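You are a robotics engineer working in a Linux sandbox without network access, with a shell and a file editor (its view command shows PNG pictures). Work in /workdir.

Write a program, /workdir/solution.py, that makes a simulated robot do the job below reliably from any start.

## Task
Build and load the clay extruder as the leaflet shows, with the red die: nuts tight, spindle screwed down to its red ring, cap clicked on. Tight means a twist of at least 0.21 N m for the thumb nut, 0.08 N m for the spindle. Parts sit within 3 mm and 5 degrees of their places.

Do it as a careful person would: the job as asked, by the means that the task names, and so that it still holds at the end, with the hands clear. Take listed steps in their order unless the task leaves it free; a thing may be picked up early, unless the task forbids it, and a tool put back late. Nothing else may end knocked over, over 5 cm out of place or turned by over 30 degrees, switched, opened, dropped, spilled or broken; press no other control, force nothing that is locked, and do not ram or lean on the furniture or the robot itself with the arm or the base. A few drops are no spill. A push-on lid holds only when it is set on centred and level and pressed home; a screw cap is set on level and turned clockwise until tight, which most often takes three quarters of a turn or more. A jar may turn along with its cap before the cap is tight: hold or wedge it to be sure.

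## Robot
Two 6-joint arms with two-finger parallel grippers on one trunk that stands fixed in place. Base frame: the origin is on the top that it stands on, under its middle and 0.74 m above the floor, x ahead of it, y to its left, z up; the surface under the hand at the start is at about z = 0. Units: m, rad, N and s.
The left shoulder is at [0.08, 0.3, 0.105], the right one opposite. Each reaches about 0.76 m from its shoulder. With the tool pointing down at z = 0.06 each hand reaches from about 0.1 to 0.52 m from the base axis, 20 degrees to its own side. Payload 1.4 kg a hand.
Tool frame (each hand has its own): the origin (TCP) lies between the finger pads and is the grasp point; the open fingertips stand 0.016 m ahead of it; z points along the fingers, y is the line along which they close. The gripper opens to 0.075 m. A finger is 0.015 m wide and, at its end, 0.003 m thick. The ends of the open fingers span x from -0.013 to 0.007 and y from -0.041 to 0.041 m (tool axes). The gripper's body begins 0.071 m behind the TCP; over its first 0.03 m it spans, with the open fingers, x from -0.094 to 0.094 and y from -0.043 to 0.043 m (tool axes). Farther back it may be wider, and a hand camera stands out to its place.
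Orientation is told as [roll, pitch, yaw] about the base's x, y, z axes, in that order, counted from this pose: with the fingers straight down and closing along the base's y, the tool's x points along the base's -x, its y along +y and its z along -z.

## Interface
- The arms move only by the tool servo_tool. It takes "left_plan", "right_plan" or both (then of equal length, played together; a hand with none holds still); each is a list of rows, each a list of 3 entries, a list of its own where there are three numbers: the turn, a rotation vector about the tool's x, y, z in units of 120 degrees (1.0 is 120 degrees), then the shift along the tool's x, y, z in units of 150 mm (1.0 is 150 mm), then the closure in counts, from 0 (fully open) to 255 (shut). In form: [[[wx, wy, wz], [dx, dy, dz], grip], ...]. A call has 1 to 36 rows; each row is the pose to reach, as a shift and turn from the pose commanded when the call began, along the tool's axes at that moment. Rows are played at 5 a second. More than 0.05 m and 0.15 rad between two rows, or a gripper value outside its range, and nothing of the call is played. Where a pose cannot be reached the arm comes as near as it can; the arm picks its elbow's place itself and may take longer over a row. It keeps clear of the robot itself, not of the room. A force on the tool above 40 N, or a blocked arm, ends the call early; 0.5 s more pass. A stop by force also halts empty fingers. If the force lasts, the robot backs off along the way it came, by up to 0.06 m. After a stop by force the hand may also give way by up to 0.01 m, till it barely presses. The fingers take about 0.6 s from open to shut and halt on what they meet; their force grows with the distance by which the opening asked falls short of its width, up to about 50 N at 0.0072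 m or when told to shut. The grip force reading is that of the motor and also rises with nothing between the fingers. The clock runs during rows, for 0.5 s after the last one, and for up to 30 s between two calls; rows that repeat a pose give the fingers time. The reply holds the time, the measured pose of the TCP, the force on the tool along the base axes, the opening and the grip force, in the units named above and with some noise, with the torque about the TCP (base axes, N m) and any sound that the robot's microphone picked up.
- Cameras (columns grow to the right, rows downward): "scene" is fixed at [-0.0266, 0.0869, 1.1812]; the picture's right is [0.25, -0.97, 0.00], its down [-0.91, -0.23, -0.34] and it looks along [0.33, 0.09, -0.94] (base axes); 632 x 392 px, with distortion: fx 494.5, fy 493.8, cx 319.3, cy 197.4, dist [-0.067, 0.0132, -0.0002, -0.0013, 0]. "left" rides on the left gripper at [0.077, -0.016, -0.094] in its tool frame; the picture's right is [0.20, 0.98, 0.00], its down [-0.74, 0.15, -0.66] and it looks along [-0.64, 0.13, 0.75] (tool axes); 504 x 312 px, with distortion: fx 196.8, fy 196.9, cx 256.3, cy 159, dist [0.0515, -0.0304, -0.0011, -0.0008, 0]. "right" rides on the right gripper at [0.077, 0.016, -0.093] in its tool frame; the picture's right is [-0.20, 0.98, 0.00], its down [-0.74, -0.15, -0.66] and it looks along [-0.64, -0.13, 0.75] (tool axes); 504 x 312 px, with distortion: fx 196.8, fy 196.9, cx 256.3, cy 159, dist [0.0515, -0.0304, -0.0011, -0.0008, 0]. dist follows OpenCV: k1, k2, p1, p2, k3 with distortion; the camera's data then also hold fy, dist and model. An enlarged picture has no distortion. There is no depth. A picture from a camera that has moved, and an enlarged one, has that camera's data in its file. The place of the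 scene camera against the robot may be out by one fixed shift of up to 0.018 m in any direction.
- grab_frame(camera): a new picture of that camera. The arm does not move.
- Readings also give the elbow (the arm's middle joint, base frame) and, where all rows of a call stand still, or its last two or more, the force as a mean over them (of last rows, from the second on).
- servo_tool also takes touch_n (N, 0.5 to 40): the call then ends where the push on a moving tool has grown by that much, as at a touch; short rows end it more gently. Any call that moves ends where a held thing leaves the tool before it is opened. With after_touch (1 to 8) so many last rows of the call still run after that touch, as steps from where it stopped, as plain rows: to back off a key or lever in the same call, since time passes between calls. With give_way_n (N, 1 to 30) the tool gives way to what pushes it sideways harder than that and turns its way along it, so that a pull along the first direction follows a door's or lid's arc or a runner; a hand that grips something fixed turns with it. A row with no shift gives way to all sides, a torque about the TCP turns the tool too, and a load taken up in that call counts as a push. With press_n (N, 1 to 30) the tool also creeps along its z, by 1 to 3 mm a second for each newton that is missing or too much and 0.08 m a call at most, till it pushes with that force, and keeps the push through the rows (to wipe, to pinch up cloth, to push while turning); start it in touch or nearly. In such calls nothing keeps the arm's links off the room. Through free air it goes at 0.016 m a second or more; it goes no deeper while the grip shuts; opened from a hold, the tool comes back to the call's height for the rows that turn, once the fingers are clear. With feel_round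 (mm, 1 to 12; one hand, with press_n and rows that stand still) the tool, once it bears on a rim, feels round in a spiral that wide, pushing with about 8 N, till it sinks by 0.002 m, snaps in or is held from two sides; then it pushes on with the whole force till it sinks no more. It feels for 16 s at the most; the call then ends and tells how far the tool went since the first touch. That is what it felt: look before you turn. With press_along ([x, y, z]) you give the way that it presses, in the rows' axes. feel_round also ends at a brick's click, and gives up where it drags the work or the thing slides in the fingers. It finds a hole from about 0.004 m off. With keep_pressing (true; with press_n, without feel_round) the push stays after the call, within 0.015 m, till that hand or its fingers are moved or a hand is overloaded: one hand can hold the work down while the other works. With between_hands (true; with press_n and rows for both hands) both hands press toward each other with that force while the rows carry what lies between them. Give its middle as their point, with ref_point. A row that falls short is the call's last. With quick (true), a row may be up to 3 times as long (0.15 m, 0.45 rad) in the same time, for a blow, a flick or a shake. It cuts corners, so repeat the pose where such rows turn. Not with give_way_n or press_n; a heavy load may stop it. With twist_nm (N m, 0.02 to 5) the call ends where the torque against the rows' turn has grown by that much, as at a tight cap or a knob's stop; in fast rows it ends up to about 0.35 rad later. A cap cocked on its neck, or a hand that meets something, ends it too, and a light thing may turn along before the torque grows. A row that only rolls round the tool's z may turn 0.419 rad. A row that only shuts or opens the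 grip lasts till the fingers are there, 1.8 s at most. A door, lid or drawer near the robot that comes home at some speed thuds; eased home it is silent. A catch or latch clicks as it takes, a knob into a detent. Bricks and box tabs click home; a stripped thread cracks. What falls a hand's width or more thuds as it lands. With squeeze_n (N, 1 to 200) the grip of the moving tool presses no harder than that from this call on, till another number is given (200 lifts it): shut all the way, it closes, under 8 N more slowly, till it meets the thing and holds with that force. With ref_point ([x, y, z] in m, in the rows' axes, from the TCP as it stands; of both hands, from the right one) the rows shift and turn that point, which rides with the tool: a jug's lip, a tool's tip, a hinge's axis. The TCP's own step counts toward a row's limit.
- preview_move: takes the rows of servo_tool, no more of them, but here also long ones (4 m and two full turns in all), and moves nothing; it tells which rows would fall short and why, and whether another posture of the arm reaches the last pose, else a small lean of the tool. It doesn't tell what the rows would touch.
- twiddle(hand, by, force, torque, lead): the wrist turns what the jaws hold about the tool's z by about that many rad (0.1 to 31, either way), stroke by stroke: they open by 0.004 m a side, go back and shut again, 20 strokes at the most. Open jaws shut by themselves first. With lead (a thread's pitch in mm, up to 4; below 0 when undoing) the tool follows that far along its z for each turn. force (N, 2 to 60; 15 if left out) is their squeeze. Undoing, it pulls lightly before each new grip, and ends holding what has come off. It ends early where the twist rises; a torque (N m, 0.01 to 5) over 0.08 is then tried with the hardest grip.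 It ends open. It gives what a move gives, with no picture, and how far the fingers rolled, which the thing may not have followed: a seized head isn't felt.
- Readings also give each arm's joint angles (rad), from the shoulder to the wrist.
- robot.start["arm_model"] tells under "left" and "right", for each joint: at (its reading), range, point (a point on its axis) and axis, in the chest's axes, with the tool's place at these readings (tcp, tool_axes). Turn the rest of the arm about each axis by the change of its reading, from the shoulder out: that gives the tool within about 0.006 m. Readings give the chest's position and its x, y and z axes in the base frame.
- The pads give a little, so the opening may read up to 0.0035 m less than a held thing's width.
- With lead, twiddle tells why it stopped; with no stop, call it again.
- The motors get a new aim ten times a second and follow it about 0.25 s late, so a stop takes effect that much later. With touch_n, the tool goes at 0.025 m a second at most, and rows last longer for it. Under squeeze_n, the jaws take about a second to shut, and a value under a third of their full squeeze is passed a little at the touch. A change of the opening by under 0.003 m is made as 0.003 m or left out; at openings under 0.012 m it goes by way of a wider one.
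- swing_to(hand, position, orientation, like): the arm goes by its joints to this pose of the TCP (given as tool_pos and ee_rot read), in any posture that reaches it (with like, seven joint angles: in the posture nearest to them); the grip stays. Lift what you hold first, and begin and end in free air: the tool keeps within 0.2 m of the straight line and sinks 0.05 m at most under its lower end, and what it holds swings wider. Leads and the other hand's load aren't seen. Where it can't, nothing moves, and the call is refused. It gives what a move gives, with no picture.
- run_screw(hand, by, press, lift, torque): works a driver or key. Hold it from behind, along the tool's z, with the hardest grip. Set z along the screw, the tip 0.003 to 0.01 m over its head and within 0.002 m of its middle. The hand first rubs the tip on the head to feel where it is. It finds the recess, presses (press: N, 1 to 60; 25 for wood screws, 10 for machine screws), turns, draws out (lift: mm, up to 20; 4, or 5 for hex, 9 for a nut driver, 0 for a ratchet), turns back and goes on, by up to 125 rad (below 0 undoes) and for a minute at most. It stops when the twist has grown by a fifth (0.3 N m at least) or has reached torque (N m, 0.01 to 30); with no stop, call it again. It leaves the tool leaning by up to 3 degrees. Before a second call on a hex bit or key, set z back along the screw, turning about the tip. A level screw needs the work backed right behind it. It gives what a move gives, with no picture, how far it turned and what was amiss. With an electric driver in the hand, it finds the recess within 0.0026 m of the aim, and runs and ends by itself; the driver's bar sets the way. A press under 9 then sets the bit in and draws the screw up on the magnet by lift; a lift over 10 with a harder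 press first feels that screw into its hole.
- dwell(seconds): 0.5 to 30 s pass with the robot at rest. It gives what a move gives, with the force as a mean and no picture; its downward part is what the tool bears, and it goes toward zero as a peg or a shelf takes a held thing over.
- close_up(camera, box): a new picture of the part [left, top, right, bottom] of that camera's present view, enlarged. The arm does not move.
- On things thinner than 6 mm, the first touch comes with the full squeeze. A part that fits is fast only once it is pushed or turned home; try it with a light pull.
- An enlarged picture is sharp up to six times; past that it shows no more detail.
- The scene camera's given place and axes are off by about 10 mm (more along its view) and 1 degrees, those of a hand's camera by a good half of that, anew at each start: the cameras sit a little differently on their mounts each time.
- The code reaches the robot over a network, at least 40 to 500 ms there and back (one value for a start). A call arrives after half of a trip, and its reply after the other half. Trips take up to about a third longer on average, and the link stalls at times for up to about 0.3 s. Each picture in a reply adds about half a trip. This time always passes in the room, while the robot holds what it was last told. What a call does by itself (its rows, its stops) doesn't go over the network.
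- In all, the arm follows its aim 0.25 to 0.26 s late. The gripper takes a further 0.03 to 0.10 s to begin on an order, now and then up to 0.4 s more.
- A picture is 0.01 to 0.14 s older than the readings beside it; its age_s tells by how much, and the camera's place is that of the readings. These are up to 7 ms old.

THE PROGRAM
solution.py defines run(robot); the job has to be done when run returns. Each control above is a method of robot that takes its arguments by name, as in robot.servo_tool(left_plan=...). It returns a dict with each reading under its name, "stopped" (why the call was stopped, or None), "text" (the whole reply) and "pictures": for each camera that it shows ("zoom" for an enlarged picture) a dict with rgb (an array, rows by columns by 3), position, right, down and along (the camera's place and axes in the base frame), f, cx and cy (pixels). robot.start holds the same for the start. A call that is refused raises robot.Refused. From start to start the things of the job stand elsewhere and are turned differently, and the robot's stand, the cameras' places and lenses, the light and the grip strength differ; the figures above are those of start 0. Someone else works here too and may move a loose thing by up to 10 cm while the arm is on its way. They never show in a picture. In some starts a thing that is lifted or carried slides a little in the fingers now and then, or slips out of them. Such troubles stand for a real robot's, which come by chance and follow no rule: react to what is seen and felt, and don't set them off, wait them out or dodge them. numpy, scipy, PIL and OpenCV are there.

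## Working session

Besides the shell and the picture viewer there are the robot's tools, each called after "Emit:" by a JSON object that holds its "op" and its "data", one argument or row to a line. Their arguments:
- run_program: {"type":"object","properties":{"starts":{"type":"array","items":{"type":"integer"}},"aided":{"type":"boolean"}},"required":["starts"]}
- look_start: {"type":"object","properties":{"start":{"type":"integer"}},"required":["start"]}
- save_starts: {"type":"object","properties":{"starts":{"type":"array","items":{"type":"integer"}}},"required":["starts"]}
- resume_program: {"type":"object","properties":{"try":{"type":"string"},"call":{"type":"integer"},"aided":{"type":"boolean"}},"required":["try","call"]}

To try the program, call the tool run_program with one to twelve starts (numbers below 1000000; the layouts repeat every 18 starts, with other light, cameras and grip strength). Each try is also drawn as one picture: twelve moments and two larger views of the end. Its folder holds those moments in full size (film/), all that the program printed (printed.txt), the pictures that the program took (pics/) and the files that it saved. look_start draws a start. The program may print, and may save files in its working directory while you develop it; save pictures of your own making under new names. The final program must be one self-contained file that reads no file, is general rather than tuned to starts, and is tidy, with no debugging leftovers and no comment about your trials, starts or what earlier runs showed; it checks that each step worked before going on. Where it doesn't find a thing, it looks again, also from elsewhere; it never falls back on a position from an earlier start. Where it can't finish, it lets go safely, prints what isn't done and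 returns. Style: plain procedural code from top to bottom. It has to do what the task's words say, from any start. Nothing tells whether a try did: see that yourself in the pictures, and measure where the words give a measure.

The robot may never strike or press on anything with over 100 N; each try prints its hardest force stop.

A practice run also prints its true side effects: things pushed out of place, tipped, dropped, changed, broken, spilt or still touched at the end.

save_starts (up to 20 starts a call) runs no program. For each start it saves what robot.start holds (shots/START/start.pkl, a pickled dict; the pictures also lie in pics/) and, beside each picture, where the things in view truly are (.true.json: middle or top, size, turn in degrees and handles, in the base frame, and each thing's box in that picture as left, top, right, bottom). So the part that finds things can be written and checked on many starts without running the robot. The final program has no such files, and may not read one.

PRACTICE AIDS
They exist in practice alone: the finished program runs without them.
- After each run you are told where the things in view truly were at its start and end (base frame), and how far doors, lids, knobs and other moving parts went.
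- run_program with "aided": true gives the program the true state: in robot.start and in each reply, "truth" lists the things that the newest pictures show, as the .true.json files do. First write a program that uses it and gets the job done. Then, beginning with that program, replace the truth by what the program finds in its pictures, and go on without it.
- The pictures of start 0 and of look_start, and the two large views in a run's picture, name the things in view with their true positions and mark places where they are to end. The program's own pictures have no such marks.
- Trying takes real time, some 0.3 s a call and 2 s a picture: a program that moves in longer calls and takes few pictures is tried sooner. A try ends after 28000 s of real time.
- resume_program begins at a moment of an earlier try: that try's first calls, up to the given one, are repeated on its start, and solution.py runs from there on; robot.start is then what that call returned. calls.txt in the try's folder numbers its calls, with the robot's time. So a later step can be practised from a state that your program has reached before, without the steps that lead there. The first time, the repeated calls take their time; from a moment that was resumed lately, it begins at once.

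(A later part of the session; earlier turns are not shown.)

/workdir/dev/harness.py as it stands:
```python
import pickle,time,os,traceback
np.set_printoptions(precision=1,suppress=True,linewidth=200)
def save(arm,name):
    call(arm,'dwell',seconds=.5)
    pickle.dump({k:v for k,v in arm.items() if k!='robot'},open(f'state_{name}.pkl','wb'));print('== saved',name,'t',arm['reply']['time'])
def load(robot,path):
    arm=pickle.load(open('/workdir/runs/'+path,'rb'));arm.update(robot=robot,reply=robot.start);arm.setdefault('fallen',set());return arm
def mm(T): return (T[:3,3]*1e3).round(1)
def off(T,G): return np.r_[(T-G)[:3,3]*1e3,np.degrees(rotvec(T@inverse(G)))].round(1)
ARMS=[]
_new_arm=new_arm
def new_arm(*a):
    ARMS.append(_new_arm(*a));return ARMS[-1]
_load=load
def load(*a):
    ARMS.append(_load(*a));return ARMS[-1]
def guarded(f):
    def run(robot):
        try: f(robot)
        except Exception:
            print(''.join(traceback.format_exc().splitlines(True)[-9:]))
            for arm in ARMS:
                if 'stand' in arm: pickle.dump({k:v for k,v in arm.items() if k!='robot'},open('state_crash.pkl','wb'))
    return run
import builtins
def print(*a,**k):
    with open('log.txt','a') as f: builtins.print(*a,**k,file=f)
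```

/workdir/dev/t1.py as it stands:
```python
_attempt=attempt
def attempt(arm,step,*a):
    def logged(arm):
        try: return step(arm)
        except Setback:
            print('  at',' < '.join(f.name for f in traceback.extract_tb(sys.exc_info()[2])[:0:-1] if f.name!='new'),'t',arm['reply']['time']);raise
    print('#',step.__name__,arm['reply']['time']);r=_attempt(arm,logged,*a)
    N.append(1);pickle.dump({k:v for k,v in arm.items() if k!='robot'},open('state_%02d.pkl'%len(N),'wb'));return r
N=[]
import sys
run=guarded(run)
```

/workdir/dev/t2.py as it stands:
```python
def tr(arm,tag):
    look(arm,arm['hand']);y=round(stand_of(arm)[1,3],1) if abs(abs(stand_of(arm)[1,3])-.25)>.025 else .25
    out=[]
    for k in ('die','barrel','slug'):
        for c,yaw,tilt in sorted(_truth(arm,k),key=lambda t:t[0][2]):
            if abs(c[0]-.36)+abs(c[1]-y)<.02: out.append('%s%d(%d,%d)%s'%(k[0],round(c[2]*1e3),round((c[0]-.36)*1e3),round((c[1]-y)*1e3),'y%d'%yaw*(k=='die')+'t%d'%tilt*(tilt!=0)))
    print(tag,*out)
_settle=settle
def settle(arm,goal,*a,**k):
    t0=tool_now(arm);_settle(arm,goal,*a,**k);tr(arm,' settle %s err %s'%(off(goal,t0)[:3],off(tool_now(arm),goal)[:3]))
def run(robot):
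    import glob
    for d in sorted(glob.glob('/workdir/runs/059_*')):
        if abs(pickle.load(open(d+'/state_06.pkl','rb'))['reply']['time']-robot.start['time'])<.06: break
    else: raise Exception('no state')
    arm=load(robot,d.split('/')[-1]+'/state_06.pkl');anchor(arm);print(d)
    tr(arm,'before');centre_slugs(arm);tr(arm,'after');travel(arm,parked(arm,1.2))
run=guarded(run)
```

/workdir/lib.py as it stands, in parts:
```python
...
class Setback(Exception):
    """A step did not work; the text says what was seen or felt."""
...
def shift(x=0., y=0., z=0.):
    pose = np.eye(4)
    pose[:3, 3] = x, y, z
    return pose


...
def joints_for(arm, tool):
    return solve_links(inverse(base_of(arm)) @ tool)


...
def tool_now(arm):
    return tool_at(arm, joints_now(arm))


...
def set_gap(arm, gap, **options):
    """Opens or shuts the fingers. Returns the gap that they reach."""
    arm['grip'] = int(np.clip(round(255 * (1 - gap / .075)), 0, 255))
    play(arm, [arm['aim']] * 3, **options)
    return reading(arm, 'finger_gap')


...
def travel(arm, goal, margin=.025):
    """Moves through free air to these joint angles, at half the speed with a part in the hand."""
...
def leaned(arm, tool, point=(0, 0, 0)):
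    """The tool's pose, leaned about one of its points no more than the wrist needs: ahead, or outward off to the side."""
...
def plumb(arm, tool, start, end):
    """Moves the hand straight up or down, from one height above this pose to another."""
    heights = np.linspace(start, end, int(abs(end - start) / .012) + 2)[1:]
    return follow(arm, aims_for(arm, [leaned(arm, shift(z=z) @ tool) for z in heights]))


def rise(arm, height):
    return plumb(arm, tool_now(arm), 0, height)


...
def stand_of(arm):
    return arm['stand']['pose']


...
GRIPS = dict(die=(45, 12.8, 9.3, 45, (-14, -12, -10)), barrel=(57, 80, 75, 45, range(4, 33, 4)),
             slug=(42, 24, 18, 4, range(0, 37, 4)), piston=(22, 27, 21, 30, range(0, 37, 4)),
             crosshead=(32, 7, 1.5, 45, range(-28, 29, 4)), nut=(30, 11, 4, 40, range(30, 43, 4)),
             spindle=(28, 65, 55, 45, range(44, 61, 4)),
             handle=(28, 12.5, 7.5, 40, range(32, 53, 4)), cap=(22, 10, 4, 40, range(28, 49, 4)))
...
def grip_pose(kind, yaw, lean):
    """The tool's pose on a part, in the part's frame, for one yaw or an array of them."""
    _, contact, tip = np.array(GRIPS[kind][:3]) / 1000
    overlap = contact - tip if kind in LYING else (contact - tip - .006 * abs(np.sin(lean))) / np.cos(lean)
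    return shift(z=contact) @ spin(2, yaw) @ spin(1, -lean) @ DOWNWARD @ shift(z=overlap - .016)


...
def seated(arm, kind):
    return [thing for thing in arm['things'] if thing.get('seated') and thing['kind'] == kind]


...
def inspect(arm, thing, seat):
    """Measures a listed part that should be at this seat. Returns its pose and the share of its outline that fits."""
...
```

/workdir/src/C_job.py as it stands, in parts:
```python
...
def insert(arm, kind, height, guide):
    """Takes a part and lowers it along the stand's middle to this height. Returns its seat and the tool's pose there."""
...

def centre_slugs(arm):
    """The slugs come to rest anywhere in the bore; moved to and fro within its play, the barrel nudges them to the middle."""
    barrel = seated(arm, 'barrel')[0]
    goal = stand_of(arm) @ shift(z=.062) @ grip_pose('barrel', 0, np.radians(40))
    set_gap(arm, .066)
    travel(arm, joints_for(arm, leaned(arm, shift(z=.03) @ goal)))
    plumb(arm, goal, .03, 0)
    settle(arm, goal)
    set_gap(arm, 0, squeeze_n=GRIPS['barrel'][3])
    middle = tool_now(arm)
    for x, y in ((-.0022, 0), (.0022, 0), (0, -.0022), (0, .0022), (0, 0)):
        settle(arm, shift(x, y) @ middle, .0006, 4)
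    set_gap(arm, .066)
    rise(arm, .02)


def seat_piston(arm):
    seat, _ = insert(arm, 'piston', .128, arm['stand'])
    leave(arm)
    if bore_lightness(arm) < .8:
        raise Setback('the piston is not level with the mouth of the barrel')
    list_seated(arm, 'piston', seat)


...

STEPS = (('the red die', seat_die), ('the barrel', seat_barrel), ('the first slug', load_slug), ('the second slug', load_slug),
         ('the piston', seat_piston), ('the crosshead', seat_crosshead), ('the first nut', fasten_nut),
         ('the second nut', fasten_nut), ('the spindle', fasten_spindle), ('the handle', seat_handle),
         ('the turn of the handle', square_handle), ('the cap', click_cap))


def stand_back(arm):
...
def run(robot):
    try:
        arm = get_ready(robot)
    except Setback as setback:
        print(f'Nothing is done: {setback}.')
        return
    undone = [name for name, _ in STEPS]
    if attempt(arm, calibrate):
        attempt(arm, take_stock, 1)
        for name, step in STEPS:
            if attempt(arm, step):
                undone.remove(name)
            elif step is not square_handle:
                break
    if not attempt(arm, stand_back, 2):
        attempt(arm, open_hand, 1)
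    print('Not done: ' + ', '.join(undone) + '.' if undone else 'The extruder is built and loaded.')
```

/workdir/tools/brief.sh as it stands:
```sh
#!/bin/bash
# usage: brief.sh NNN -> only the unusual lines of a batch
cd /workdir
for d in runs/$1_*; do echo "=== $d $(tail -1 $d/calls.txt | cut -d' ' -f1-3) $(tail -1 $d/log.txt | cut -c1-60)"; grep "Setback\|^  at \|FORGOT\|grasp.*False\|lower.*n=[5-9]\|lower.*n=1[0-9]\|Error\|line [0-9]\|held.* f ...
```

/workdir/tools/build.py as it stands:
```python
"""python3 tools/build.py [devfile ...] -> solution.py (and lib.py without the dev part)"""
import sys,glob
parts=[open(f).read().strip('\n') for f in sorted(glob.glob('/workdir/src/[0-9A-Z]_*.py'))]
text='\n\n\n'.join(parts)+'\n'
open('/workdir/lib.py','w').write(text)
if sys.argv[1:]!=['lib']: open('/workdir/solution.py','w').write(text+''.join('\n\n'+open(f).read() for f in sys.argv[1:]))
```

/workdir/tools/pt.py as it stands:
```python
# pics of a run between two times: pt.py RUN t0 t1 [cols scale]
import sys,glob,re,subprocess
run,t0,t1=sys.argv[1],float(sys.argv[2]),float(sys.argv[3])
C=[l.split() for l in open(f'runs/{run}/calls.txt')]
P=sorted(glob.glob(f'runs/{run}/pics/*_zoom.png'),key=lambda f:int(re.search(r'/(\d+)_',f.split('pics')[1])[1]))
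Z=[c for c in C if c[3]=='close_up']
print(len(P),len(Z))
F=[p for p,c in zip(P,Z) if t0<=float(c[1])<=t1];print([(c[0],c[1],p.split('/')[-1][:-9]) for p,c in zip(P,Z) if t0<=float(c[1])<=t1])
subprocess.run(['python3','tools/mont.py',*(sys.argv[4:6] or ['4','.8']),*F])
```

Emit:
{"op": "resume_program", "data": {
  "try": "059_start54",
  "call": 227,
  "aided": true
}}

```text
start 54: the program ran to its end; ended at 414 s after 34 calls; force stops 0; side effects: none; picture: runs/063_start54/film.png
truly, at the start (base frame, m): strap die middle [0.362, 0.547, 0.008], turned 95.0 degrees; extruder barrel middle [0.472, 0.431, 0.043], turned 148.0 degrees; clay slug middle [0.448, 0.272, 0.015], turned 134.0 degrees; clay slug middle [0.529, 0.215, 0.015], turned 136.0 degrees; piston middle [0.346, 0.642, 0.018], turned 155.0 degrees; crosshead middle [0.289, 0.06, 0.007], turned -84.0 degrees; wing handle middle [0.236, 0.282, 0.009], turned -150.0 degrees; thumb nut middle [0.231, -0.028, 0.008], turned 1.0 degrees; thumb nut middle [0.393, -0.049, 0.008], turned 118.0 degrees; spindle middle [0.183, 0.103, 0.012], turned 115.0 degrees; lock cap middle [0.185, 0.205, 0.009], turned -100.0 degrees; long ware board middle [0.48, -0.2, 0.006], turned -88.0 degrees; spindle block middle [0.425, 0.1, 0.017], turned -90.0 degrees; star die middle [0.255, 0.43, 0.008], turned -70.0 degrees; leaflet middle [0.639, 0.54, 0.133], turned -90.0 degrees; coil die middle [0.265, 0.61, 0.008], turned -70.0 degrees
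truly, at the end (base frame, m): strap die middle [0.36, 0.3, 0.06], turned 92.0 degrees; extruder barrel middle [0.36, 0.301, 0.105], turned 147.0 degrees; clay slug middle [0.36, 0.3, 0.083], turned -151.0 degrees; clay slug middle [0.358, 0.299, 0.113], turned 149.0 degrees; piston middle [0.346, 0.642, 0.018], turned 155.0 degrees; crosshead middle [0.289, 0.06, 0.007], turned -84.0 degrees; wing handle middle [0.236, 0.282, 0.009], turned -150.0 degrees; thumb nut middle [0.231, -0.028, 0.008], turned 1.0 degrees; thumb nut middle [0.393, -0.049, 0.008], turned 118.0 degrees; spindle middle [0.183, 0.103, 0.012], turned 115.0 degrees; lock cap middle [0.185, 0.205, 0.009], turned -100.0 degrees; star die middle [0.255, 0.43, 0.008], turned -70.0 degrees
```

Emit:
{"op": "resume_program", "data": {
  "try": "059_start57",
  "call": 221,
  "aided": true
}}

```text
start 57: the program ran to its end; ended at 384 s after 40 calls; force stops 0; side effects: none; picture: runs/064_start57/film.png
truly, at the start (base frame, m): strap die middle [0.174, -0.071, 0.008], turned 154.0 degrees; extruder barrel middle [0.366, 0.051, 0.043], turned 20.0 degrees; clay slug middle [0.469, -0.053, 0.015], turned -175.0 degrees; clay slug middle [0.524, -0.369, 0.015], turned -121.0 degrees; piston middle [0.439, -0.165, 0.018], turned -132.0 degrees; crosshead middle [0.288, -0.479, 0.007], turned -99.0 degrees; wing handle middle [0.29, -0.313, 0.009], turned 88.0 degrees; thumb nut middle [0.216, -0.382, 0.008], turned -29.0 degrees; thumb nut middle [0.134, -0.458, 0.008], turned -165.0 degrees; spindle middle [0.302, -0.621, 0.012], turned 11.0 degrees; lock cap middle [0.465, -0.385, 0.009], turned -67.0 degrees; bagged clay middle [0.45, 0.25, 0.043], turned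 -94.0 degrees; star die middle [0.255, -0.17, 0.008], turned -70.0 degrees; spindle block middle [0.425, -0.5, 0.017], turned -90.0 degrees; leaflet middle [0.623, -0.065, 0.133], turned -87.0 degrees; coil die middle [0.265, 0.01, 0.008], turned -70.0 degrees
truly, at the end (base frame, m): strap die middle [0.36, -0.3, 0.06], turned 91.0 degrees; extruder barrel middle [0.36, -0.3, 0.105], turned -25.0 degrees; clay slug middle [0.359, -0.301, 0.113], turned 155.0 degrees; piston middle [0.439, -0.165, 0.018], turned -132.0 degrees; crosshead middle [0.288, -0.479, 0.007], turned -99.0 degrees; wing handle middle [0.29, -0.313, 0.009], turned 88.0 degrees; thumb nut middle [0.216, -0.382, 0.008], turned -29.0 degrees; spindle middle [0.302, -0.621, 0.012], turned 11.0 degrees; lock cap middle [0.465, -0.385, 0.009], turned -67.0 degrees; spindle block middle [0.425, -0.5, 0.017], turned -90.0 degrees
```

```bash
cd /workdir; cat runs/06[34]_*/log.txt
```

```text
/workdir/runs/059_start54
before d60(0,0)y92 b105(-1,1) s83(-1,0) s113(-3,-1)
 settle [0.6 0.  0.8] err [ 0.1  0.1 -0.4] d60(0,0)y92 b105(-1,1) s83(-1,0) s113(-3,-1)
 settle [-2.2  0.   0. ] err [1.3 0.  0.3] d60(-1,0)y92 b105(-1,0) s83(-1,0) s113(-3,-1)
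 settle [ 3.1 -0.  -0.3] err [-1.  -0.3  0.2] d60(0,0)y92 b105(1,0) s83(0,0) s113(-2,-1)
 settle [-1.2 -1.9 -0.2] err [0.6 1.  0.3] d60(0,0)y92 b105(0,0) s83(0,0) s113(-2,-1)
 settle [-0.6  3.4 -0.3] err [ 0.5 -1.3  0.2] d60(0,0)y92 b105(0,1) s83(0,0) s113(-2,-1)
 settle [-0.5 -0.9 -0.2] err [0.4 0.  0.1] d60(0,0)y92 b105(0,1) s83(0,0) s113(-2,-1)
after d60(0,0)y92 b105(0,1) s83(0,0) s113(-2,-1)
/workdir/runs/059_start57
before d60(-1,0)y91 b105(0,0) s83(-1,-1) s113(-2,-1)
 settle [0.4 0.4 1.5] err [-0.3 -0.2 -0.7] d60(-1,0)y91 b105(0,0) s83(-1,-1) s113(-2,-1)
 settle [-2.2  0.   0. ] err [ 0.7  0.  -0. ] d60(-1,0)y91 b105(-2,0) s83(-1,-1) s113(-2,-1)
 settle [ 3.7 -0.   0. ] err [-0.6  0.3 -0.1] d60(0,0)y91 b105(1,0) s83(0,-1) s113(-1,-1)
 settle [-1.6 -2.5  0.1] err [ 0.4  0.9 -0. ] d60(0,0)y91 b105(0,-1) s83(0,-1) s113(-1,-1)
 settle [-0.4  3.5  0. ] err [ 0.  -1.2  0. ] d60(0,0)y91 b105(0,0) s83(0,-1) s113(-1,-1)
 settle [-0. -1. -0.] err [ 0.3  0.4 -0.1] d60(0,0)y91 b105(0,0) s83(0,-1) s113(-1,-1)
after d60(0,0)y91 b105(0,0) s83(0,-1) s113(-1,-1)
```

```bash
cd /workdir && python3 - <<'EOF'
import sys
sys.path.insert(0,'tools'); from sub import sub
sub('src/C_job.py','''    for x, y in ((-.0022, 0), (.0022, 0), (0, -.0022), (0, .0022), (0, 0)):
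        settle(arm, shift(x, y) @ middle, .0006, 4)
''','''    for x, y in ((-.0036, 0), (.0036, 0), (0, 0), (0, -.004), (0, .004), (0, 0)):
        settle(arm, shift(x, y) @ middle, .0018 if x or y else .0005, 3)
''')
EOF
python3 tools/build.py dev/harness.py dev/log.py dev/t2.py
```

```text
(no output)
```

Emit:
{"op": "resume_program", "data": {
  "try": "059_start54",
  "call": 227,
  "aided": true
}}

```text
start 54: the program ran to its end; ended at 416 s after 36 calls; force stops 0; side effects: none; picture: runs/065_start54/film.png
truly, at the start (base frame, m): strap die middle [0.362, 0.547, 0.008], turned 95.0 degrees; extruder barrel middle [0.472, 0.431, 0.043], turned 148.0 degrees; clay slug middle [0.448, 0.272, 0.015], turned 134.0 degrees; clay slug middle [0.529, 0.215, 0.015], turned 136.0 degrees; piston middle [0.346, 0.642, 0.018], turned 155.0 degrees; crosshead middle [0.289, 0.06, 0.007], turned -84.0 degrees; wing handle middle [0.236, 0.282, 0.009], turned -150.0 degrees; thumb nut middle [0.231, -0.028, 0.008], turned 1.0 degrees; thumb nut middle [0.393, -0.049, 0.008], turned 118.0 degrees; spindle middle [0.183, 0.103, 0.012], turned 115.0 degrees; lock cap middle [0.185, 0.205, 0.009], turned -100.0 degrees; long ware board middle [0.48, -0.2, 0.006], turned -88.0 degrees; spindle block middle [0.425, 0.1, 0.017], turned -90.0 degrees; star die middle [0.255, 0.43, 0.008], turned -70.0 degrees; leaflet middle [0.639, 0.54, 0.133], turned -90.0 degrees; coil die middle [0.265, 0.61, 0.008], turned -70.0 degrees
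truly, at the end (base frame, m): strap die middle [0.36, 0.3, 0.06], turned 92.0 degrees; extruder barrel middle [0.359, 0.301, 0.105], turned 148.0 degrees; clay slug middle [0.358, 0.299, 0.113], turned 149.0 degrees; piston middle [0.346, 0.642, 0.018], turned 155.0 degrees; crosshead middle [0.289, 0.06, 0.007], turned -84.0 degrees; wing handle middle [0.236, 0.282, 0.009], turned -150.0 degrees; thumb nut middle [0.231, -0.028, 0.008], turned 1.0 degrees; thumb nut middle [0.393, -0.049, 0.008], turned 118.0 degrees; spindle middle [0.183, 0.103, 0.012], turned 115.0 degrees; lock cap middle [0.185, 0.205, 0.009], turned -100.0 degrees; star die middle [0.255, 0.43, 0.008], turned -70.0 degrees; coil die middle [0.265, 0.61, 0.008], turned -70.0 degrees
```

Emit:
{"op": "resume_program", "data": {
  "try": "059_start57",
  "call": 221,
  "aided": true
}}

```text
start 57: the program ran to its end; ended at 374 s after 34 calls; force stops 0; side effects: none; picture: runs/066_start57/film.png
truly, at the start (base frame, m): strap die middle [0.174, -0.071, 0.008], turned 154.0 degrees; extruder barrel middle [0.366, 0.051, 0.043], turned 20.0 degrees; clay slug middle [0.469, -0.053, 0.015], turned -175.0 degrees; clay slug middle [0.524, -0.369, 0.015], turned -121.0 degrees; piston middle [0.439, -0.165, 0.018], turned -132.0 degrees; crosshead middle [0.288, -0.479, 0.007], turned -99.0 degrees; wing handle middle [0.29, -0.313, 0.009], turned 88.0 degrees; thumb nut middle [0.216, -0.382, 0.008], turned -29.0 degrees; thumb nut middle [0.134, -0.458, 0.008], turned -165.0 degrees; spindle middle [0.302, -0.621, 0.012], turned 11.0 degrees; lock cap middle [0.465, -0.385, 0.009], turned -67.0 degrees; bagged clay middle [0.45, 0.25, 0.043], turned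 -94.0 degrees; star die middle [0.255, -0.17, 0.008], turned -70.0 degrees; spindle block middle [0.425, -0.5, 0.017], turned -90.0 degrees; leaflet middle [0.623, -0.065, 0.133], turned -87.0 degrees; coil die middle [0.265, 0.01, 0.008], turned -70.0 degrees
truly, at the end (base frame, m): strap die middle [0.36, -0.3, 0.06], turned 91.0 degrees; extruder barrel middle [0.36, -0.3, 0.105], turned -25.0 degrees; clay slug middle [0.359, -0.302, 0.113], turned 155.0 degrees; piston middle [0.439, -0.165, 0.018], turned -132.0 degrees; crosshead middle [0.288, -0.479, 0.007], turned -99.0 degrees; wing handle middle [0.29, -0.313, 0.009], turned 88.0 degrees; thumb nut middle [0.216, -0.382, 0.008], turned -29.0 degrees; spindle middle [0.302, -0.621, 0.012], turned 11.0 degrees; lock cap middle [0.465, -0.385, 0.009], turned -67.0 degrees; spindle block middle [0.425, -0.5, 0.017], turned -90.0 degrees
```

Emit:
{"op": "resume_program", "data": {
  "try": "059_start59",
  "call": 221,
  "aided": true
}}

```text
start 59: the program ran to its end; ended at 428 s after 34 calls; force stops 0; side effects: none; picture: runs/067_start59/film.png
truly, at the start (base frame, m): strap die middle [0.084, -0.083, 0.008], turned 104.0 degrees; extruder barrel middle [0.38, 0.045, 0.043], turned -58.0 degrees; clay slug middle [0.449, -0.07, 0.015], turned 12.0 degrees; piston middle [0.382, 0.135, 0.018], turned 58.0 degrees; crosshead middle [0.502, -0.189, 0.007], turned -87.0 degrees; wing handle middle [0.302, -0.311, 0.009], turned 111.0 degrees; thumb nut middle [0.141, -0.152, 0.008], turned 94.0 degrees; thumb nut middle [0.229, -0.234, 0.008], turned -102.0 degrees; spindle middle [0.181, -0.491, 0.012], turned 157.0 degrees; lock cap middle [0.495, -0.407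, 0.009], turned 143.0 degrees; bagged clay middle [0.45, 0.35, 0.043], turned -94.0 degrees; spindle block middle [0.425, -0.4, 0.017], turned -90.0 degrees; coil die middle [0.265, 0.11, 0.008], turned -70.0 degrees; star die middle [0.255, -0.07, 0.008], turned -70.0 degrees; leaflet middle [0.661, 0.037, 0.133], turned -88.0 degrees; long ware board middle [0.48, -0.7, 0.006], turned -88.0 degrees
truly, at the end (base frame, m): strap die middle [0.36, -0.2, 0.06], turned 93.0 degrees; extruder barrel middle [0.361, -0.199, 0.105], turned -102.0 degrees; clay slug middle [0.362, -0.201, 0.113], turned 11.0 degrees; piston middle [0.382, 0.135, 0.018], turned 58.0 degrees; crosshead middle [0.502, -0.189, 0.007], turned -87.0 degrees; wing handle middle [0.302, -0.311, 0.009], turned 111.0 degrees; thumb nut middle [0.141, -0.152, 0.008], turned 94.0 degrees; thumb nut middle [0.229, -0.234, 0.008], turned -102.0 degrees; spindle middle [0.181, -0.491, 0.012], turned 157.0 degrees; lock cap middle [0.495, -0.407, 0.009], turned 143.0 degrees; spindle block middle [0.425, -0.4, 0.017], turned -90.0 degrees
```

```bash
cd /workdir; cat runs/06[567]_*/log.txt
```

```text
/workdir/runs/059_start54
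before d60(0,0)y92 b105(-1,1) s113(-3,-1)
 settle [0.6 0.  1.3] err [ 0.3  0.1 -0.6] d60(0,0)y92 b105(-1,1) s113(-3,-1)
 settle [-3.6  0.   0. ] err [ 2.5 -0.   0.2] d60(-1,0)y92 b105(-1,1) s113(-3,-1)
 settle [ 4.7  0.  -0.2] err [-1.6 -0.1  0. ] d60(0,0)y92 b105(1,1) s113(-1,-1)
 settle [-2.   0.1 -0. ] err [ 1.5 -0.3  0.2] d60(0,0)y92 b105(1,1) s113(-1,-1)
 settle [-1.5 -3.7 -0.2] err [ 0.4  1.6 -0.2] d60(0,0)y92 b105(0,-1) s113(-2,-1)
 settle [-0.4  6.4  0.2] err [ 0.2 -2.6 -0.1] d60(0,0)y92 b105(0,1) s113(-2,-1)
 settle [-0.2 -1.4  0.1] err [-0.1  0.   0.1] d60(0,0)y92 b105(-1,1) s113(-2,-1)
after d60(0,0)y92 b105(-1,1) s113(-2,-1)
/workdir/runs/059_start57
before d60(-1,0)y91 b105(0,0) s113(-2,-1)
 settle [-0.2  0.7  1.5] err [-0.3 -0.2 -0.6] d60(-1,0)y91 b105(0,0) s113(-2,-1)
 settle [-3.6  0.   0. ] err [1.7 0.2 0.4] d60(-1,0)y91 b105(-2,0) s113(-2,-1)
 settle [ 5.5 -0.2 -0.4] err [-0.3 -0.3  0.6] d60(1,0)y91t1 b105(2,0)t1 s113(0,-1)t1
 settle [-3.3  0.3 -0.6] err [ 0.9 -0.   0.1] d60(1,0)y91 b105(1,0) s113(0,-1)
 settle [-0.9 -4.  -0.1] err [0.4 2.2 0.2] d60(0,0)y91 b105(0,-1) s113(-1,-2)
 settle [-0.4  5.8 -0.2] err [ 0.3 -2.   0.1] d60(0,0)y91 b105(0,1) s113(-1,-2)
 settle [-0.3 -2.  -0.1] err [ 0.2  0.2 -0. ] d60(0,0)y91 b105(0,0) s113(-1,-2)
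after d60(0,0)y91 b105(0,0) s113(-1,-2)
/workdir/runs/059_start59
before d60(0,-1)y93 b105(1,-1) s113(2,-2)
 settle [0.6 0.8 1.2] err [-0.5 -0.1 -0.7] d60(0,-1)y93 b105(1,-1) s113(2,-2)
 settle [-3.6  0.   0. ] err [ 0.6  0.  -0.2] d60(-1,0)y93 b105(-2,0) s113(1,-1)
 settle [ 6.6 -0.   0.2] err [-1.9  0.6  0.2] d60(1,0)y93 b105(2,1)t1 s113(3,-1)
 settle [-1.7 -0.6 -0.2] err [ 0.4  0.7 -0.1] d60(1,0)y93 b105(1,1) s113(2,-1)
 settle [-0.4 -4.7  0.1] err [ 0.   2.5 -0.3] d60(1,0)y93 b105(1,-1) s113(2,-1)
 settle [-0.   5.5  0.3] err [-0.6 -1.4  0.2] d60(0,0)y93 b105(0,1)t1 s113(2,-1)
 settle [ 0.6 -2.6 -0.2] err [ 0.2  0.5 -0. ] d60(0,0)y93 b105(1,1)t1 s113(2,-1)
after d60(0,0)y93 b105(1,1) s113(2,-1)
```

```bash
cd /workdir && python3 - <<'EOF'
import sys,re
sys.path.insert(0,'tools'); from sub import sub
s=open('src/C_job.py').read()
a=s.index('def centre_slugs');b=s.index('def seat_piston')
s=s[:a]+'''def centre_slugs(arm):
    """The slugs come to rest anywhere in the bore; moved to and fro within its play, the barrel nudges them to the middle."""
    barrel, gap = seated(arm, 'barrel')[0], .066
    goal = stand_of(arm) @ shift(z=.062) @ grip_pose('barrel', 0, np.radians(40))
    set_gap(arm, gap)
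    travel(arm, joints_for(arm, leaned(arm, shift(z=.03) @ goal)))
    plumb(arm, goal, .03, 0)
    settle(arm, goal)
    set_gap(arm, 0, squeeze_n=GRIPS['barrel'][3])
    middle = tool_now(arm)
    for way in (.0034, 0), (0, .004):
        for share in (-1, 1, -.5, 0):
            settle(arm, shift(*np.multiply(way, share)) @ middle, .0005 + .0013 * abs(share), 3)
    set_gap(arm, gap)
    rise(arm, .02)
    found = inspect(arm, barrel, barrel['pose'])
    if found['score'] > .65 and found['pose'][2, 2] < np.cos(.06):
        raise Setback('the barrel stands cocked')


'''+s[b:]
open('src/C_job.py','w').write(s)
sub('src/C_job.py','''STEPS = (('the red die', seat_die), ('the barrel', seat_barrel), ('the first slug', load_slug), ('the second slug', load_slug),
         ('the piston', seat_piston), ('the crosshead', seat_crosshead), ('the first nut', fasten_nut),
         ('the second nut', fasten_nut), ('the spindle', fasten_spindle), ('the handle', seat_handle),
         ('the turn of the handle', square_handle), ('the cap', click_cap))
''','''STEPS = (('the red die', seat_die), ('the barrel', seat_barrel), ('the first slug', load_slug),
         ('the second slug', load_slug), ('the centring of the slugs', centre_slugs), ('the piston', seat_piston),
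         ('the crosshead', seat_crosshead), ('the first nut', fasten_nut), ('the second nut', fasten_nut),
         ('the spindle', fasten_spindle), ('the handle', seat_handle), ('the turn of the handle', square_handle),
         ('the cap', click_cap))
''')
sub('src/C_job.py',"elif step is not square_handle:","elif step not in (centre_slugs, square_handle):")
EOF
python3 tools/build.py dev/harness.py dev/log.py dev/t2.py; sed -n 150,215p runs/062_start73/calls.txt | awk '{printf "%s:%s:%s ",$1,$2,substr($4,1,5)}'; python3 tools/pt.py 062_start73 225 275 4 .6
```

```text
150:215.0:close 151:216.6:servo 152:218.0:servo 153:219.4:servo 154:220.8:servo 155:222.2:servo 156:223.5:servo 157:225.3:servo 158:226.5:servo 159:228.1:servo 160:229.9:servo 161:232.7:servo 162:232.7:close 163:237.4:servo 164:239.0:servo 165:239.1:close 166:239.5:close 167:239.8:close 168:241.2:servo 169:243.4:servo 170:243.4:close 171:245.4:servo 172:246.8:servo 173:248.3:servo 174:249.7:servo 175:251.1:servo 176:252.5:servo 177:253.9:servo 178:255.3:servo 179:257.0:servo 180:258.8:servo 181:258.9:close 182:262.5:servo 183:263.3:swing 184:265.9:dwell 185:268.3:servo 186:270.1:servo 187:270.2:close 188:270.5:close 189:270.8:close 190:271.2:close 191:271.5:close 192:271.7:close 193:273.3:close 194:275.8:close 195:278.4:close 196:280.7:close 197:283.2:close 198:284.2:close 199:285.6:close 200:286.2:close 201:287.6:close 202:287.9:close 203:288.2:close 204:288.6:close 205:288.8:close 206:290.4:close 207:292.9:close 208:295.2:close 209:297.5:close 210:300.0:close 211:300.9:close 212:302.2:close 213:302.8:close 214:309.8:servo 215:309.9:close 1372 1372
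[('162', '232.7', '191'), ('165', '239.1', '194'), ('166', '239.5', '195'), ('167', '239.8', '196'), ('170', '243.4', '199'), ('181', '258.9', '212'), ('187', '270.2', '218'), ('188', '270.5', '219'), ('189', '270.8', '220'), ('190', '271.2', '221'), ('191', '271.5', '222'), ('192', '271.7', '223'), ('193', '273.3', '224')]
```

Emit:
{"op": "resume_program", "data": {
  "try": "059_start59",
  "call": 221,
  "aided": true
}}

```text
start 59: the program ran to its end; ended at 444 s after 46 calls; force stops 0; side effects: none; picture: runs/068_start59/film.png
truly, at the start (base frame, m): strap die middle [0.084, -0.083, 0.008], turned 104.0 degrees; extruder barrel middle [0.38, 0.045, 0.043], turned -58.0 degrees; clay slug middle [0.449, -0.07, 0.015], turned 12.0 degrees; piston middle [0.382, 0.135, 0.018], turned 58.0 degrees; crosshead middle [0.502, -0.189, 0.007], turned -87.0 degrees; wing handle middle [0.302, -0.311, 0.009], turned 111.0 degrees; thumb nut middle [0.141, -0.152, 0.008], turned 94.0 degrees; thumb nut middle [0.229, -0.234, 0.008], turned -102.0 degrees; spindle middle [0.181, -0.491, 0.012], turned 157.0 degrees; lock cap middle [0.495, -0.407, 0.009], turned 143.0 degrees; bagged clay middle [0.45, 0.35, 0.043], turned -94.0 degrees; spindle block middle [0.425, -0.4, 0.017], turned -90.0 degrees; coil die middle [0.265, 0.11, 0.008], turned -70.0 degrees; star die middle [0.255, -0.07, 0.008], turned -70.0 degrees; leaflet middle [0.661, 0.037, 0.133], turned -88.0 degrees; long ware board middle [0.48, -0.7, 0.006], turned -88.0 degrees
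truly, at the end (base frame, m): strap die middle [0.36, -0.2, 0.06], turned 93.0 degrees; extruder barrel middle [0.361, -0.2, 0.105], turned -102.0 degrees; clay slug middle [0.361, -0.202, 0.113], turned 11.0 degrees; piston middle [0.382, 0.135, 0.018], turned 58.0 degrees; crosshead middle [0.502, -0.189, 0.007], turned -87.0 degrees; wing handle middle [0.302, -0.311, 0.009], turned 111.0 degrees; thumb nut middle [0.141, -0.152, 0.008], turned 94.0 degrees; thumb nut middle [0.229, -0.234, 0.008], turned -102.0 degrees; spindle middle [0.181, -0.491, 0.012], turned 157.0 degrees; lock cap middle [0.495, -0.407, 0.009], turned 143.0 degrees; spindle block middle [0.425, -0.4, 0.017], turned -90.0 degrees
```

Emit:
{"op": "resume_program", "data": {
  "try": "059_start54",
  "call": 227,
  "aided": true
}}

```text
start 54: the program ran to its end; ended at 421 s after 41 calls; force stops 0; side effects: none; picture: runs/069_start54/film.png
truly, at the start (base frame, m): strap die middle [0.362, 0.547, 0.008], turned 95.0 degrees; extruder barrel middle [0.472, 0.431, 0.043], turned 148.0 degrees; clay slug middle [0.448, 0.272, 0.015], turned 134.0 degrees; clay slug middle [0.529, 0.215, 0.015], turned 136.0 degrees; piston middle [0.346, 0.642, 0.018], turned 155.0 degrees; crosshead middle [0.289, 0.06, 0.007], turned -84.0 degrees; wing handle middle [0.236, 0.282, 0.009], turned -150.0 degrees; thumb nut middle [0.231, -0.028, 0.008], turned 1.0 degrees; thumb nut middle [0.393, -0.049, 0.008], turned 118.0 degrees; spindle middle [0.183, 0.103, 0.012], turned 115.0 degrees; lock cap middle [0.185, 0.205, 0.009], turned -100.0 degrees; long ware board middle [0.48, -0.2, 0.006], turned -88.0 degrees; spindle block middle [0.425, 0.1, 0.017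], turned -90.0 degrees; star die middle [0.255, 0.43, 0.008], turned -70.0 degrees; leaflet middle [0.639, 0.54, 0.133], turned -90.0 degrees; coil die middle [0.265, 0.61, 0.008], turned -70.0 degrees
truly, at the end (base frame, m): strap die middle [0.36, 0.3, 0.06], turned 92.0 degrees; extruder barrel middle [0.359, 0.3, 0.105], turned 147.0 degrees; clay slug middle [0.358, 0.299, 0.113], turned 149.0 degrees; piston middle [0.346, 0.642, 0.018], turned 155.0 degrees; crosshead middle [0.289, 0.06, 0.007], turned -84.0 degrees; wing handle middle [0.236, 0.282, 0.009], turned -150.0 degrees; thumb nut middle [0.231, -0.028, 0.008], turned 1.0 degrees; thumb nut middle [0.393, -0.049, 0.008], turned 118.0 degrees; spindle middle [0.183, 0.103, 0.012], turned 115.0 degrees; lock cap middle [0.185, 0.205, 0.009], turned -100.0 degrees; star die middle [0.255, 0.43, 0.008], turned -70.0 degrees; coil die middle [0.265, 0.61, 0.008], turned -70.0 degrees
```

```bash
cd /workdir; cat runs/06[89]_*/log.txt
```

```text
/workdir/runs/059_start59
before d60(0,-1)y93 b105(1,-1) s113(2,-2)
 settle [0.6 0.9 1.3] err [-2.2  0.  -4.5] d60(0,-1)y93 b105(1,-1) s113(2,-2)
 settle [-3.4  0.   0. ] err [ 0.5 -0.1 -0.1] d60(0,-1)y93 b105(-1,0) s113(1,-2)
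 settle [6.3 0.1 0.1] err [-2.6 -0.1  0.2] d60(0,-1)y94 b105(1,0)t1 s113(2,-2)
 settle [-2.5  0.1 -0.2] err [-0.1  0.  -0.1] d60(0,-1)y94 b105(-1,0) s113(1,-2)
 settle [ 1.8 -0.   0.1] err [-0.1  0.5 -0.2] d60(0,-1)y94 b105(0,0) s113(1,-2)
 settle [ 0.1 -4.5  0.2] err [-0.1  2.5 -0.1] d60(0,-1)y93 b105(1,-1) s113(1,-2)
 settle [0.1 5.5 0.1] err [-0.6 -2.8 -0. ] d60(0,0)y93 b105(0,1)t1 s113(1,-2)
 settle [ 0.6 -3.2  0. ] err [0.2 1.1 0. ] d60(0,0)y93 b105(1,0) s113(1,-2)
 settle [-0.2  0.9 -0. ] err [ 0.2 -0.4 -0.2] d60(0,0)y93 b105(1,0) s113(1,-2)
  inspect barrel [-0.2  0.  -2.3  0.3  1.6 -0. ] 0.87/103 [([0.361, -0.2, 0.105], -102.0, 0)]
after d60(0,0)y93 b105(1,0) s113(1,-2)
/workdir/runs/059_start54
before d60(0,0)y92 b105(-1,1) s113(-3,-1)
 settle [0.6 0.  1.3] err [ 0.3  0.1 -0.6] d60(0,0)y92 b105(-1,1) s113(-3,-1)
 settle [-3.4  0.   0. ] err [2.3 0.2 0.3] d60(-1,0)y92 b105(-1,1) s113(-3,-1)
 settle [ 4.5 -0.2 -0.3] err [-1.7  0.  -0.1] d60(0,0)y92 b105(1,1) s113(-1,-1)
 settle [-3.4 -0.   0.1] err [ 1.4 -0.  -0.1] d60(0,0)y92 b105(-1,0) s113(-2,-1)
 settle [0.3 0.  0.1] err [-0.3 -0.  -0.1] d60(0,0)y92 b105(-1,0) s113(-2,-1)
 settle [ 0.3 -4.   0.1] err [-0.2  1.6  0. ] d60(0,0)y92 b105(-1,-1) s113(-2,-1)
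 settle [ 0.2  6.4 -0. ] err [ 0.2 -2.6 -0. ] d60(0,0)y92 b105(-1,1)t1 s113(-2,-1)
 settle [-0.2 -3.4  0. ] err [-0.   0.5  0.2] d60(0,0)y92 b105(-1,-1) s113(-2,-1)
 settle [ 0.   1.5 -0.2] err [-0.1 -0.7  0.2] d60(0,0)y92 b105(-1,0) s113(-2,-1)
  inspect barrel [-0.8 -0.5 -1.2 -0.1  1.  -0. ] 0.90/111 [([0.359, 0.3, 0.105], 147.0, 0)]
after d60(0,0)y92 b105(-1,0) s113(-2,-1)
```

View /tmp/m.png

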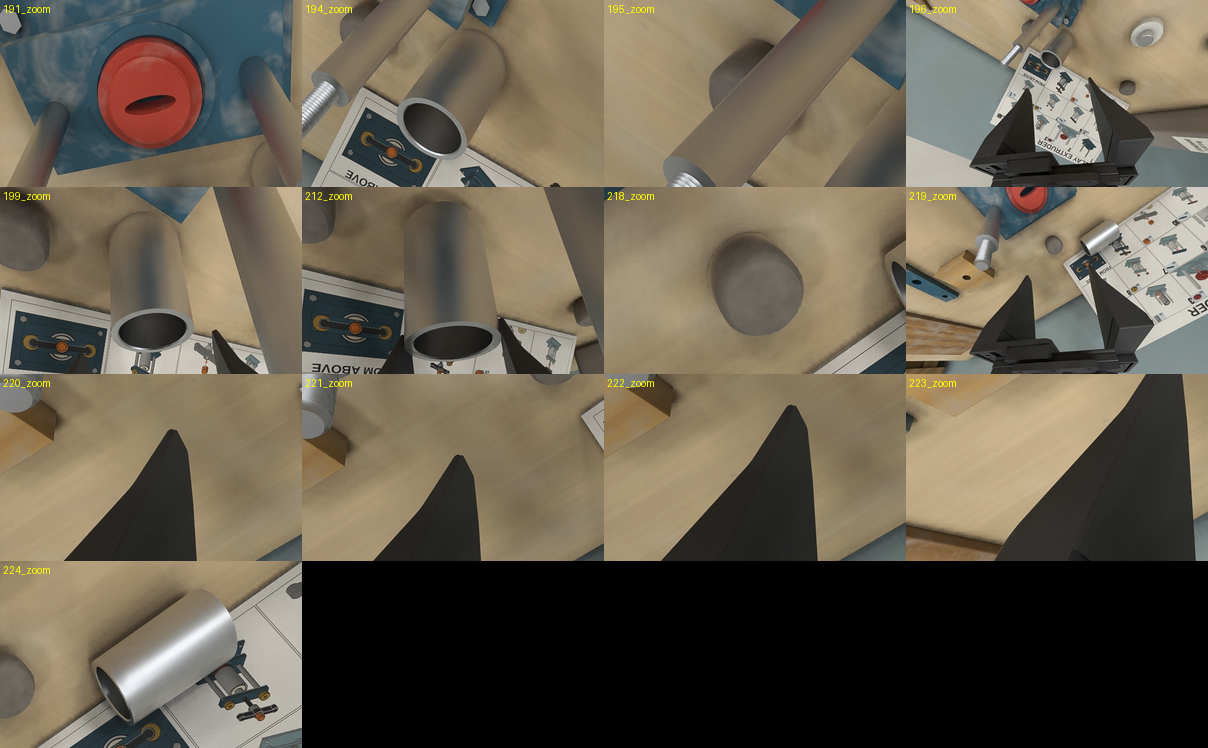

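```bash
cd /workdir; python3 tools/build.py dev/harness.py dev/log.py dev/t1.py
```

```text
(no output)
```

Emit:
{"op": "run_program", "data": {
  "starts": [73,76,66,74]
}}

```text
start 73: the program ran to its end; ended at 2152 s after 968 calls; force stops 0; side effects: none; picture: runs/070_start73/film.png
truly, at the start (base frame, m): strap die middle [0.431, 0.033, 0.008], turned 131.0 degrees; extruder barrel middle [0.453, -0.112, 0.043], turned 117.0 degrees; clay slug middle [0.479, -0.2, 0.015], turned -93.0 degrees; clay slug middle [0.453, 0.118, 0.015], turned 112.0 degrees; piston middle [0.33, 0.013, 0.018], turned -92.0 degrees; crosshead middle [0.387, -0.485, 0.007], turned 170.0 degrees; wing handle middle [0.24, -0.205, 0.009], turned -71.0 degrees; thumb nut middle [0.133, -0.207, 0.008], turned 108.0 degrees; thumb nut middle [0.212, -0.513, 0.008], turned -87.0 degrees; spindle middle [0.242, -0.404, 0.012], turned -26.0 degrees; lock cap middle [0.229, -0.334, 0.009], turned 166.0 degrees; bagged clay middle [0.45, 0.35, 0.043], turned -94.0 degrees; spindle block middle [0.425, -0.4, 0.017], turned -90.0 degrees; coil die middle [0.265, 0.11, 0.008], turned -70.0 degrees; star die middle [0.255, -0.07, 0.008], turned -70.0 degrees; leaflet middle [0.633, 0.012, 0.133], turned -85.0 degrees
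truly, at the end (base frame, m): strap die middle [0.36, -0.2, 0.06], turned 92.0 degrees; extruder barrel middle [0.36, -0.2, 0.105], turned 72.0 degrees; clay slug middle [0.361, -0.2, 0.083], turned 78.0 degrees; piston middle [0.36, -0.2, 0.146], turned -123.0 degrees; crosshead middle [0.361, -0.2, 0.174], turned -90.0 degrees; wing handle middle [0.361, -0.2, 0.248], turned 90.0 degrees; thumb nut middle [0.36, -0.256, 0.189], turned 145.0 degrees; thumb nut middle [0.36, -0.144, 0.189], turned 29.0 degrees; spindle middle [0.361, -0.2, 0.215], turned -114.0 degrees; lock cap middle [0.361, -0.2, 0.266], turned -134.0 degrees; spindle block middle [0.425, -0.4, 0.017], turned -90.0 degrees

start 76: the program ran to its end; ended at 2228 s after 966 calls; force stops 0; side effects: none; picture: runs/070_start76/film.png
truly, at the start (base frame, m): strap die middle [0.246, -0.291, 0.008], turned 112.0 degrees; extruder barrel middle [0.482, -0.252, 0.043], turned -43.0 degrees; clay slug middle [0.405, -0.128, 0.015], turned -31.0 degrees; clay slug middle [0.162, -0.352, 0.015], turned -101.0 degrees; piston middle [0.502, -0.063, 0.018], turned -19.0 degrees; crosshead middle [0.348, -0.428, 0.007], turned 5.0 degrees; wing handle middle [0.185, -0.464, 0.009], turned -23.0 degrees; thumb nut middle [0.498, -0.44, 0.008], turned 127.0 degrees; thumb nut middle [0.19, -0.662, 0.008], turned 81.0 degrees; lock cap middle [0.307, -0.642, 0.009], turned 177.0 degrees; bagged clay middle [0.45, 0.25, 0.043], turned -94.0 degrees; star die middle [0.255, -0.17, 0.008], turned -70.0 degrees; spindle block middle [0.425, -0.5, 0.017], turned -90.0 degrees; coil die middle [0.265, 0.01, 0.008], turned -70.0 degrees; leaflet middle [0.657, -0.069, 0.133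], turned -90.0 degrees
truly, at the end (base frame, m): strap die middle [0.359, -0.3, 0.06], turned 91.0 degrees; extruder barrel middle [0.359, -0.3, 0.105], turned -75.0 degrees; piston middle [0.358, -0.3, 0.146], turned -49.0 degrees; crosshead middle [0.36, -0.3, 0.174], turned -90.0 degrees; wing handle middle [0.36, -0.299, 0.248], turned 90.0 degrees; thumb nut middle [0.36, -0.244, 0.189], turned 156.0 degrees; thumb nut middle [0.36, -0.356, 0.189], turned 162.0 degrees; spindle middle [0.36, -0.3, 0.215], turned -115.0 degrees; lock cap middle [0.36, -0.3, 0.266], turned -123.0 degrees; spindle block middle [0.425, -0.5, 0.017], turned -90.0 degrees

start 66: the program ran to its end; ended at 1966 s after 830 calls; force stops 0; side effects: none; picture: runs/070_start66/film.png
truly, at the start (base frame, m): strap die middle [0.483, -0.017, 0.008], turned 48.0 degrees; extruder barrel middle [0.484, -0.222, 0.043], turned 3.0 degrees; clay slug middle [0.147, -0.166, 0.015], turned -173.0 degrees; clay slug middle [0.378, 0.034, 0.015], turned -164.0 degrees; piston middle [0.458, 0.12, 0.018], turned 149.0 degrees; crosshead middle [0.319, -0.527, 0.007], turned 155.0 degrees; wing handle middle [0.175, 0.039, 0.009], turned 176.0 degrees; thumb nut middle [0.316, -0.358, 0.008], turned 152.0 degrees; thumb nut middle [0.171, -0.427, 0.008], turned 63.0 degrees; spindle middle [0.201, -0.301, 0.012], turned -112.0 degrees; lock cap middle [0.222, -0.43, 0.009], turned 137.0 degrees; bagged clay middle [0.45, 0.35, 0.043], turned -94.0 degrees; coil die middle [0.265, 0.11, 0.008], turned -70.0 degrees; spindle block middle [0.425, -0.4, 0.017], turned -90.0 degrees; long ware board middle [0.48, -0.7, 0.006], turned -88.0 degrees; leaflet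 middle [0.656, -0.023, 0.133], turned -92.0 degrees
truly, at the end (base frame, m): strap die middle [0.359, -0.2, 0.06], turned 92.0 degrees; extruder barrel middle [0.359, -0.2, 0.105], turned 4.0 degrees; clay slug middle [0.361, -0.2, 0.113], turned 165.0 degrees; piston middle [0.36, -0.2, 0.146], turned 119.0 degrees; crosshead middle [0.36, -0.2, 0.174], turned -90.0 degrees; wing handle middle [0.36, -0.2, 0.248], turned 90.0 degrees; thumb nut middle [0.36, -0.144, 0.189], turned -152.0 degrees; thumb nut middle [0.36, -0.256, 0.189], turned -179.0 degrees; spindle middle [0.36, -0.2, 0.215], turned -118.0 degrees; lock cap middle [0.36, -0.2, 0.266], turned -147.0 degrees; spindle block middle [0.425, -0.4, 0.017], turned -90.0 degrees

start 74: the program ran to its end; ended at 1966 s after 855 calls; force stops 0; side effects: none; picture: runs/070_start74/film.png
truly, at the start (base frame, m): strap die middle [0.124, 0.472, 0.008], turned 78.0 degrees; extruder barrel middle [0.462, 0.355, 0.043], turned -130.0 degrees; clay slug middle [0.481, 0.197, 0.015], turned 161.0 degrees; clay slug middle [0.421, 0.54, 0.015], turned 60.0 degrees; piston middle [0.39, 0.443, 0.018], turned 134.0 degrees; crosshead middle [0.2, 0.082, 0.007], turned -30.0 degrees; wing handle middle [0.195, 0.252, 0.009], turned 11.0 degrees; thumb nut middle [0.401, -0.053, 0.008], turned -60.0 degrees; thumb nut middle [0.498, 0.135, 0.008], turned 173.0 degrees; spindle middle [0.47, 0.032, 0.013], turned 49.0 degrees; lock cap middle [0.349, -0.047, 0.009], turned 28.0 degrees; long ware board middle [0.48, -0.2, 0.006], turned -88.0 degrees; star die middle [0.255, 0.43, 0.008], turned -70.0 degrees; spindle block middle [0.425, 0.1, 0.017], turned -90.0 degrees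; coil die middle [0.265, 0.61, 0.008], turned -70.0 degrees; leaflet middle [0.655, 0.506, 0.133], turned -91.0 degrees
truly, at the end (base frame, m): extruder barrel middle [0.359, 0.3, 0.105], turned -147.0 degrees; clay slug middle [0.359, 0.3, 0.083], turned 161.0 degrees; clay slug middle [0.36, 0.302, 0.113], turned 30.0 degrees; piston middle [0.359, 0.3, 0.146], turned 118.0 degrees; crosshead middle [0.36, 0.299, 0.174], turned -90.0 degrees; wing handle middle [0.36, 0.3, 0.248], turned 90.0 degrees; thumb nut middle [0.36, 0.356, 0.189], turned 5.0 degrees; thumb nut middle [0.36, 0.244, 0.189], turned 49.0 degrees; spindle middle [0.36, 0.299, 0.215], turned -141.0 degrees; lock cap middle [0.36, 0.299, 0.266], turned 72.0 degrees; star die middle [0.255, 0.43, 0.008], turned -70.0 degrees; coil die middle [0.265, 0.61, 0.008], turned -70.0 degrees
```

```bash
cd /workdir; tools/brief.sh 070 150 24
```

```text
=== runs/070_start66 830 1966.1 s The extruder is built and loaded.
=== runs/070_start73 968 2151.8 s The extruder is built and loaded.
  at travel < lay_down < take < start_thread < screw_in < fasten_nut t 1060.4
Setback: STOP (stopped in row 17 (right hand): the held thing left the tool
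=== runs/070_start74 855 1966.1 s The extruder is built and loaded.
  grasp 526 nut False lean 30 [504.7 137.2   0. ] at -0 yaw -0  gap 45.8
=== runs/070_start76 966 2228.3 s The extruder is built and loaded.
  at travel < lay_down < take < insert < seat_die t 186.8
Setback: STOP (out of reach).
Setback: STOP (out of reach).
Setback: STOP (out of reach).
  at travel < grasp < take < insert < load_slug t 366.2
Setback: STOP (out of reach).
  at travel < grasp < take < insert < load_slug t 369.6
Setback: STOP (out of reach).
  at travel < grasp < take < insert < load_slug t 374.7
Setback: STOP (out of reach).
  at travel < grasp < take < insert < load_slug t 380.3
Setback: STOP (out of reach).
  at travel < grasp < take < insert < load_slug t 385.0
Setback: STOP (out of reach).
  not seen handle FORGOTTEN
```

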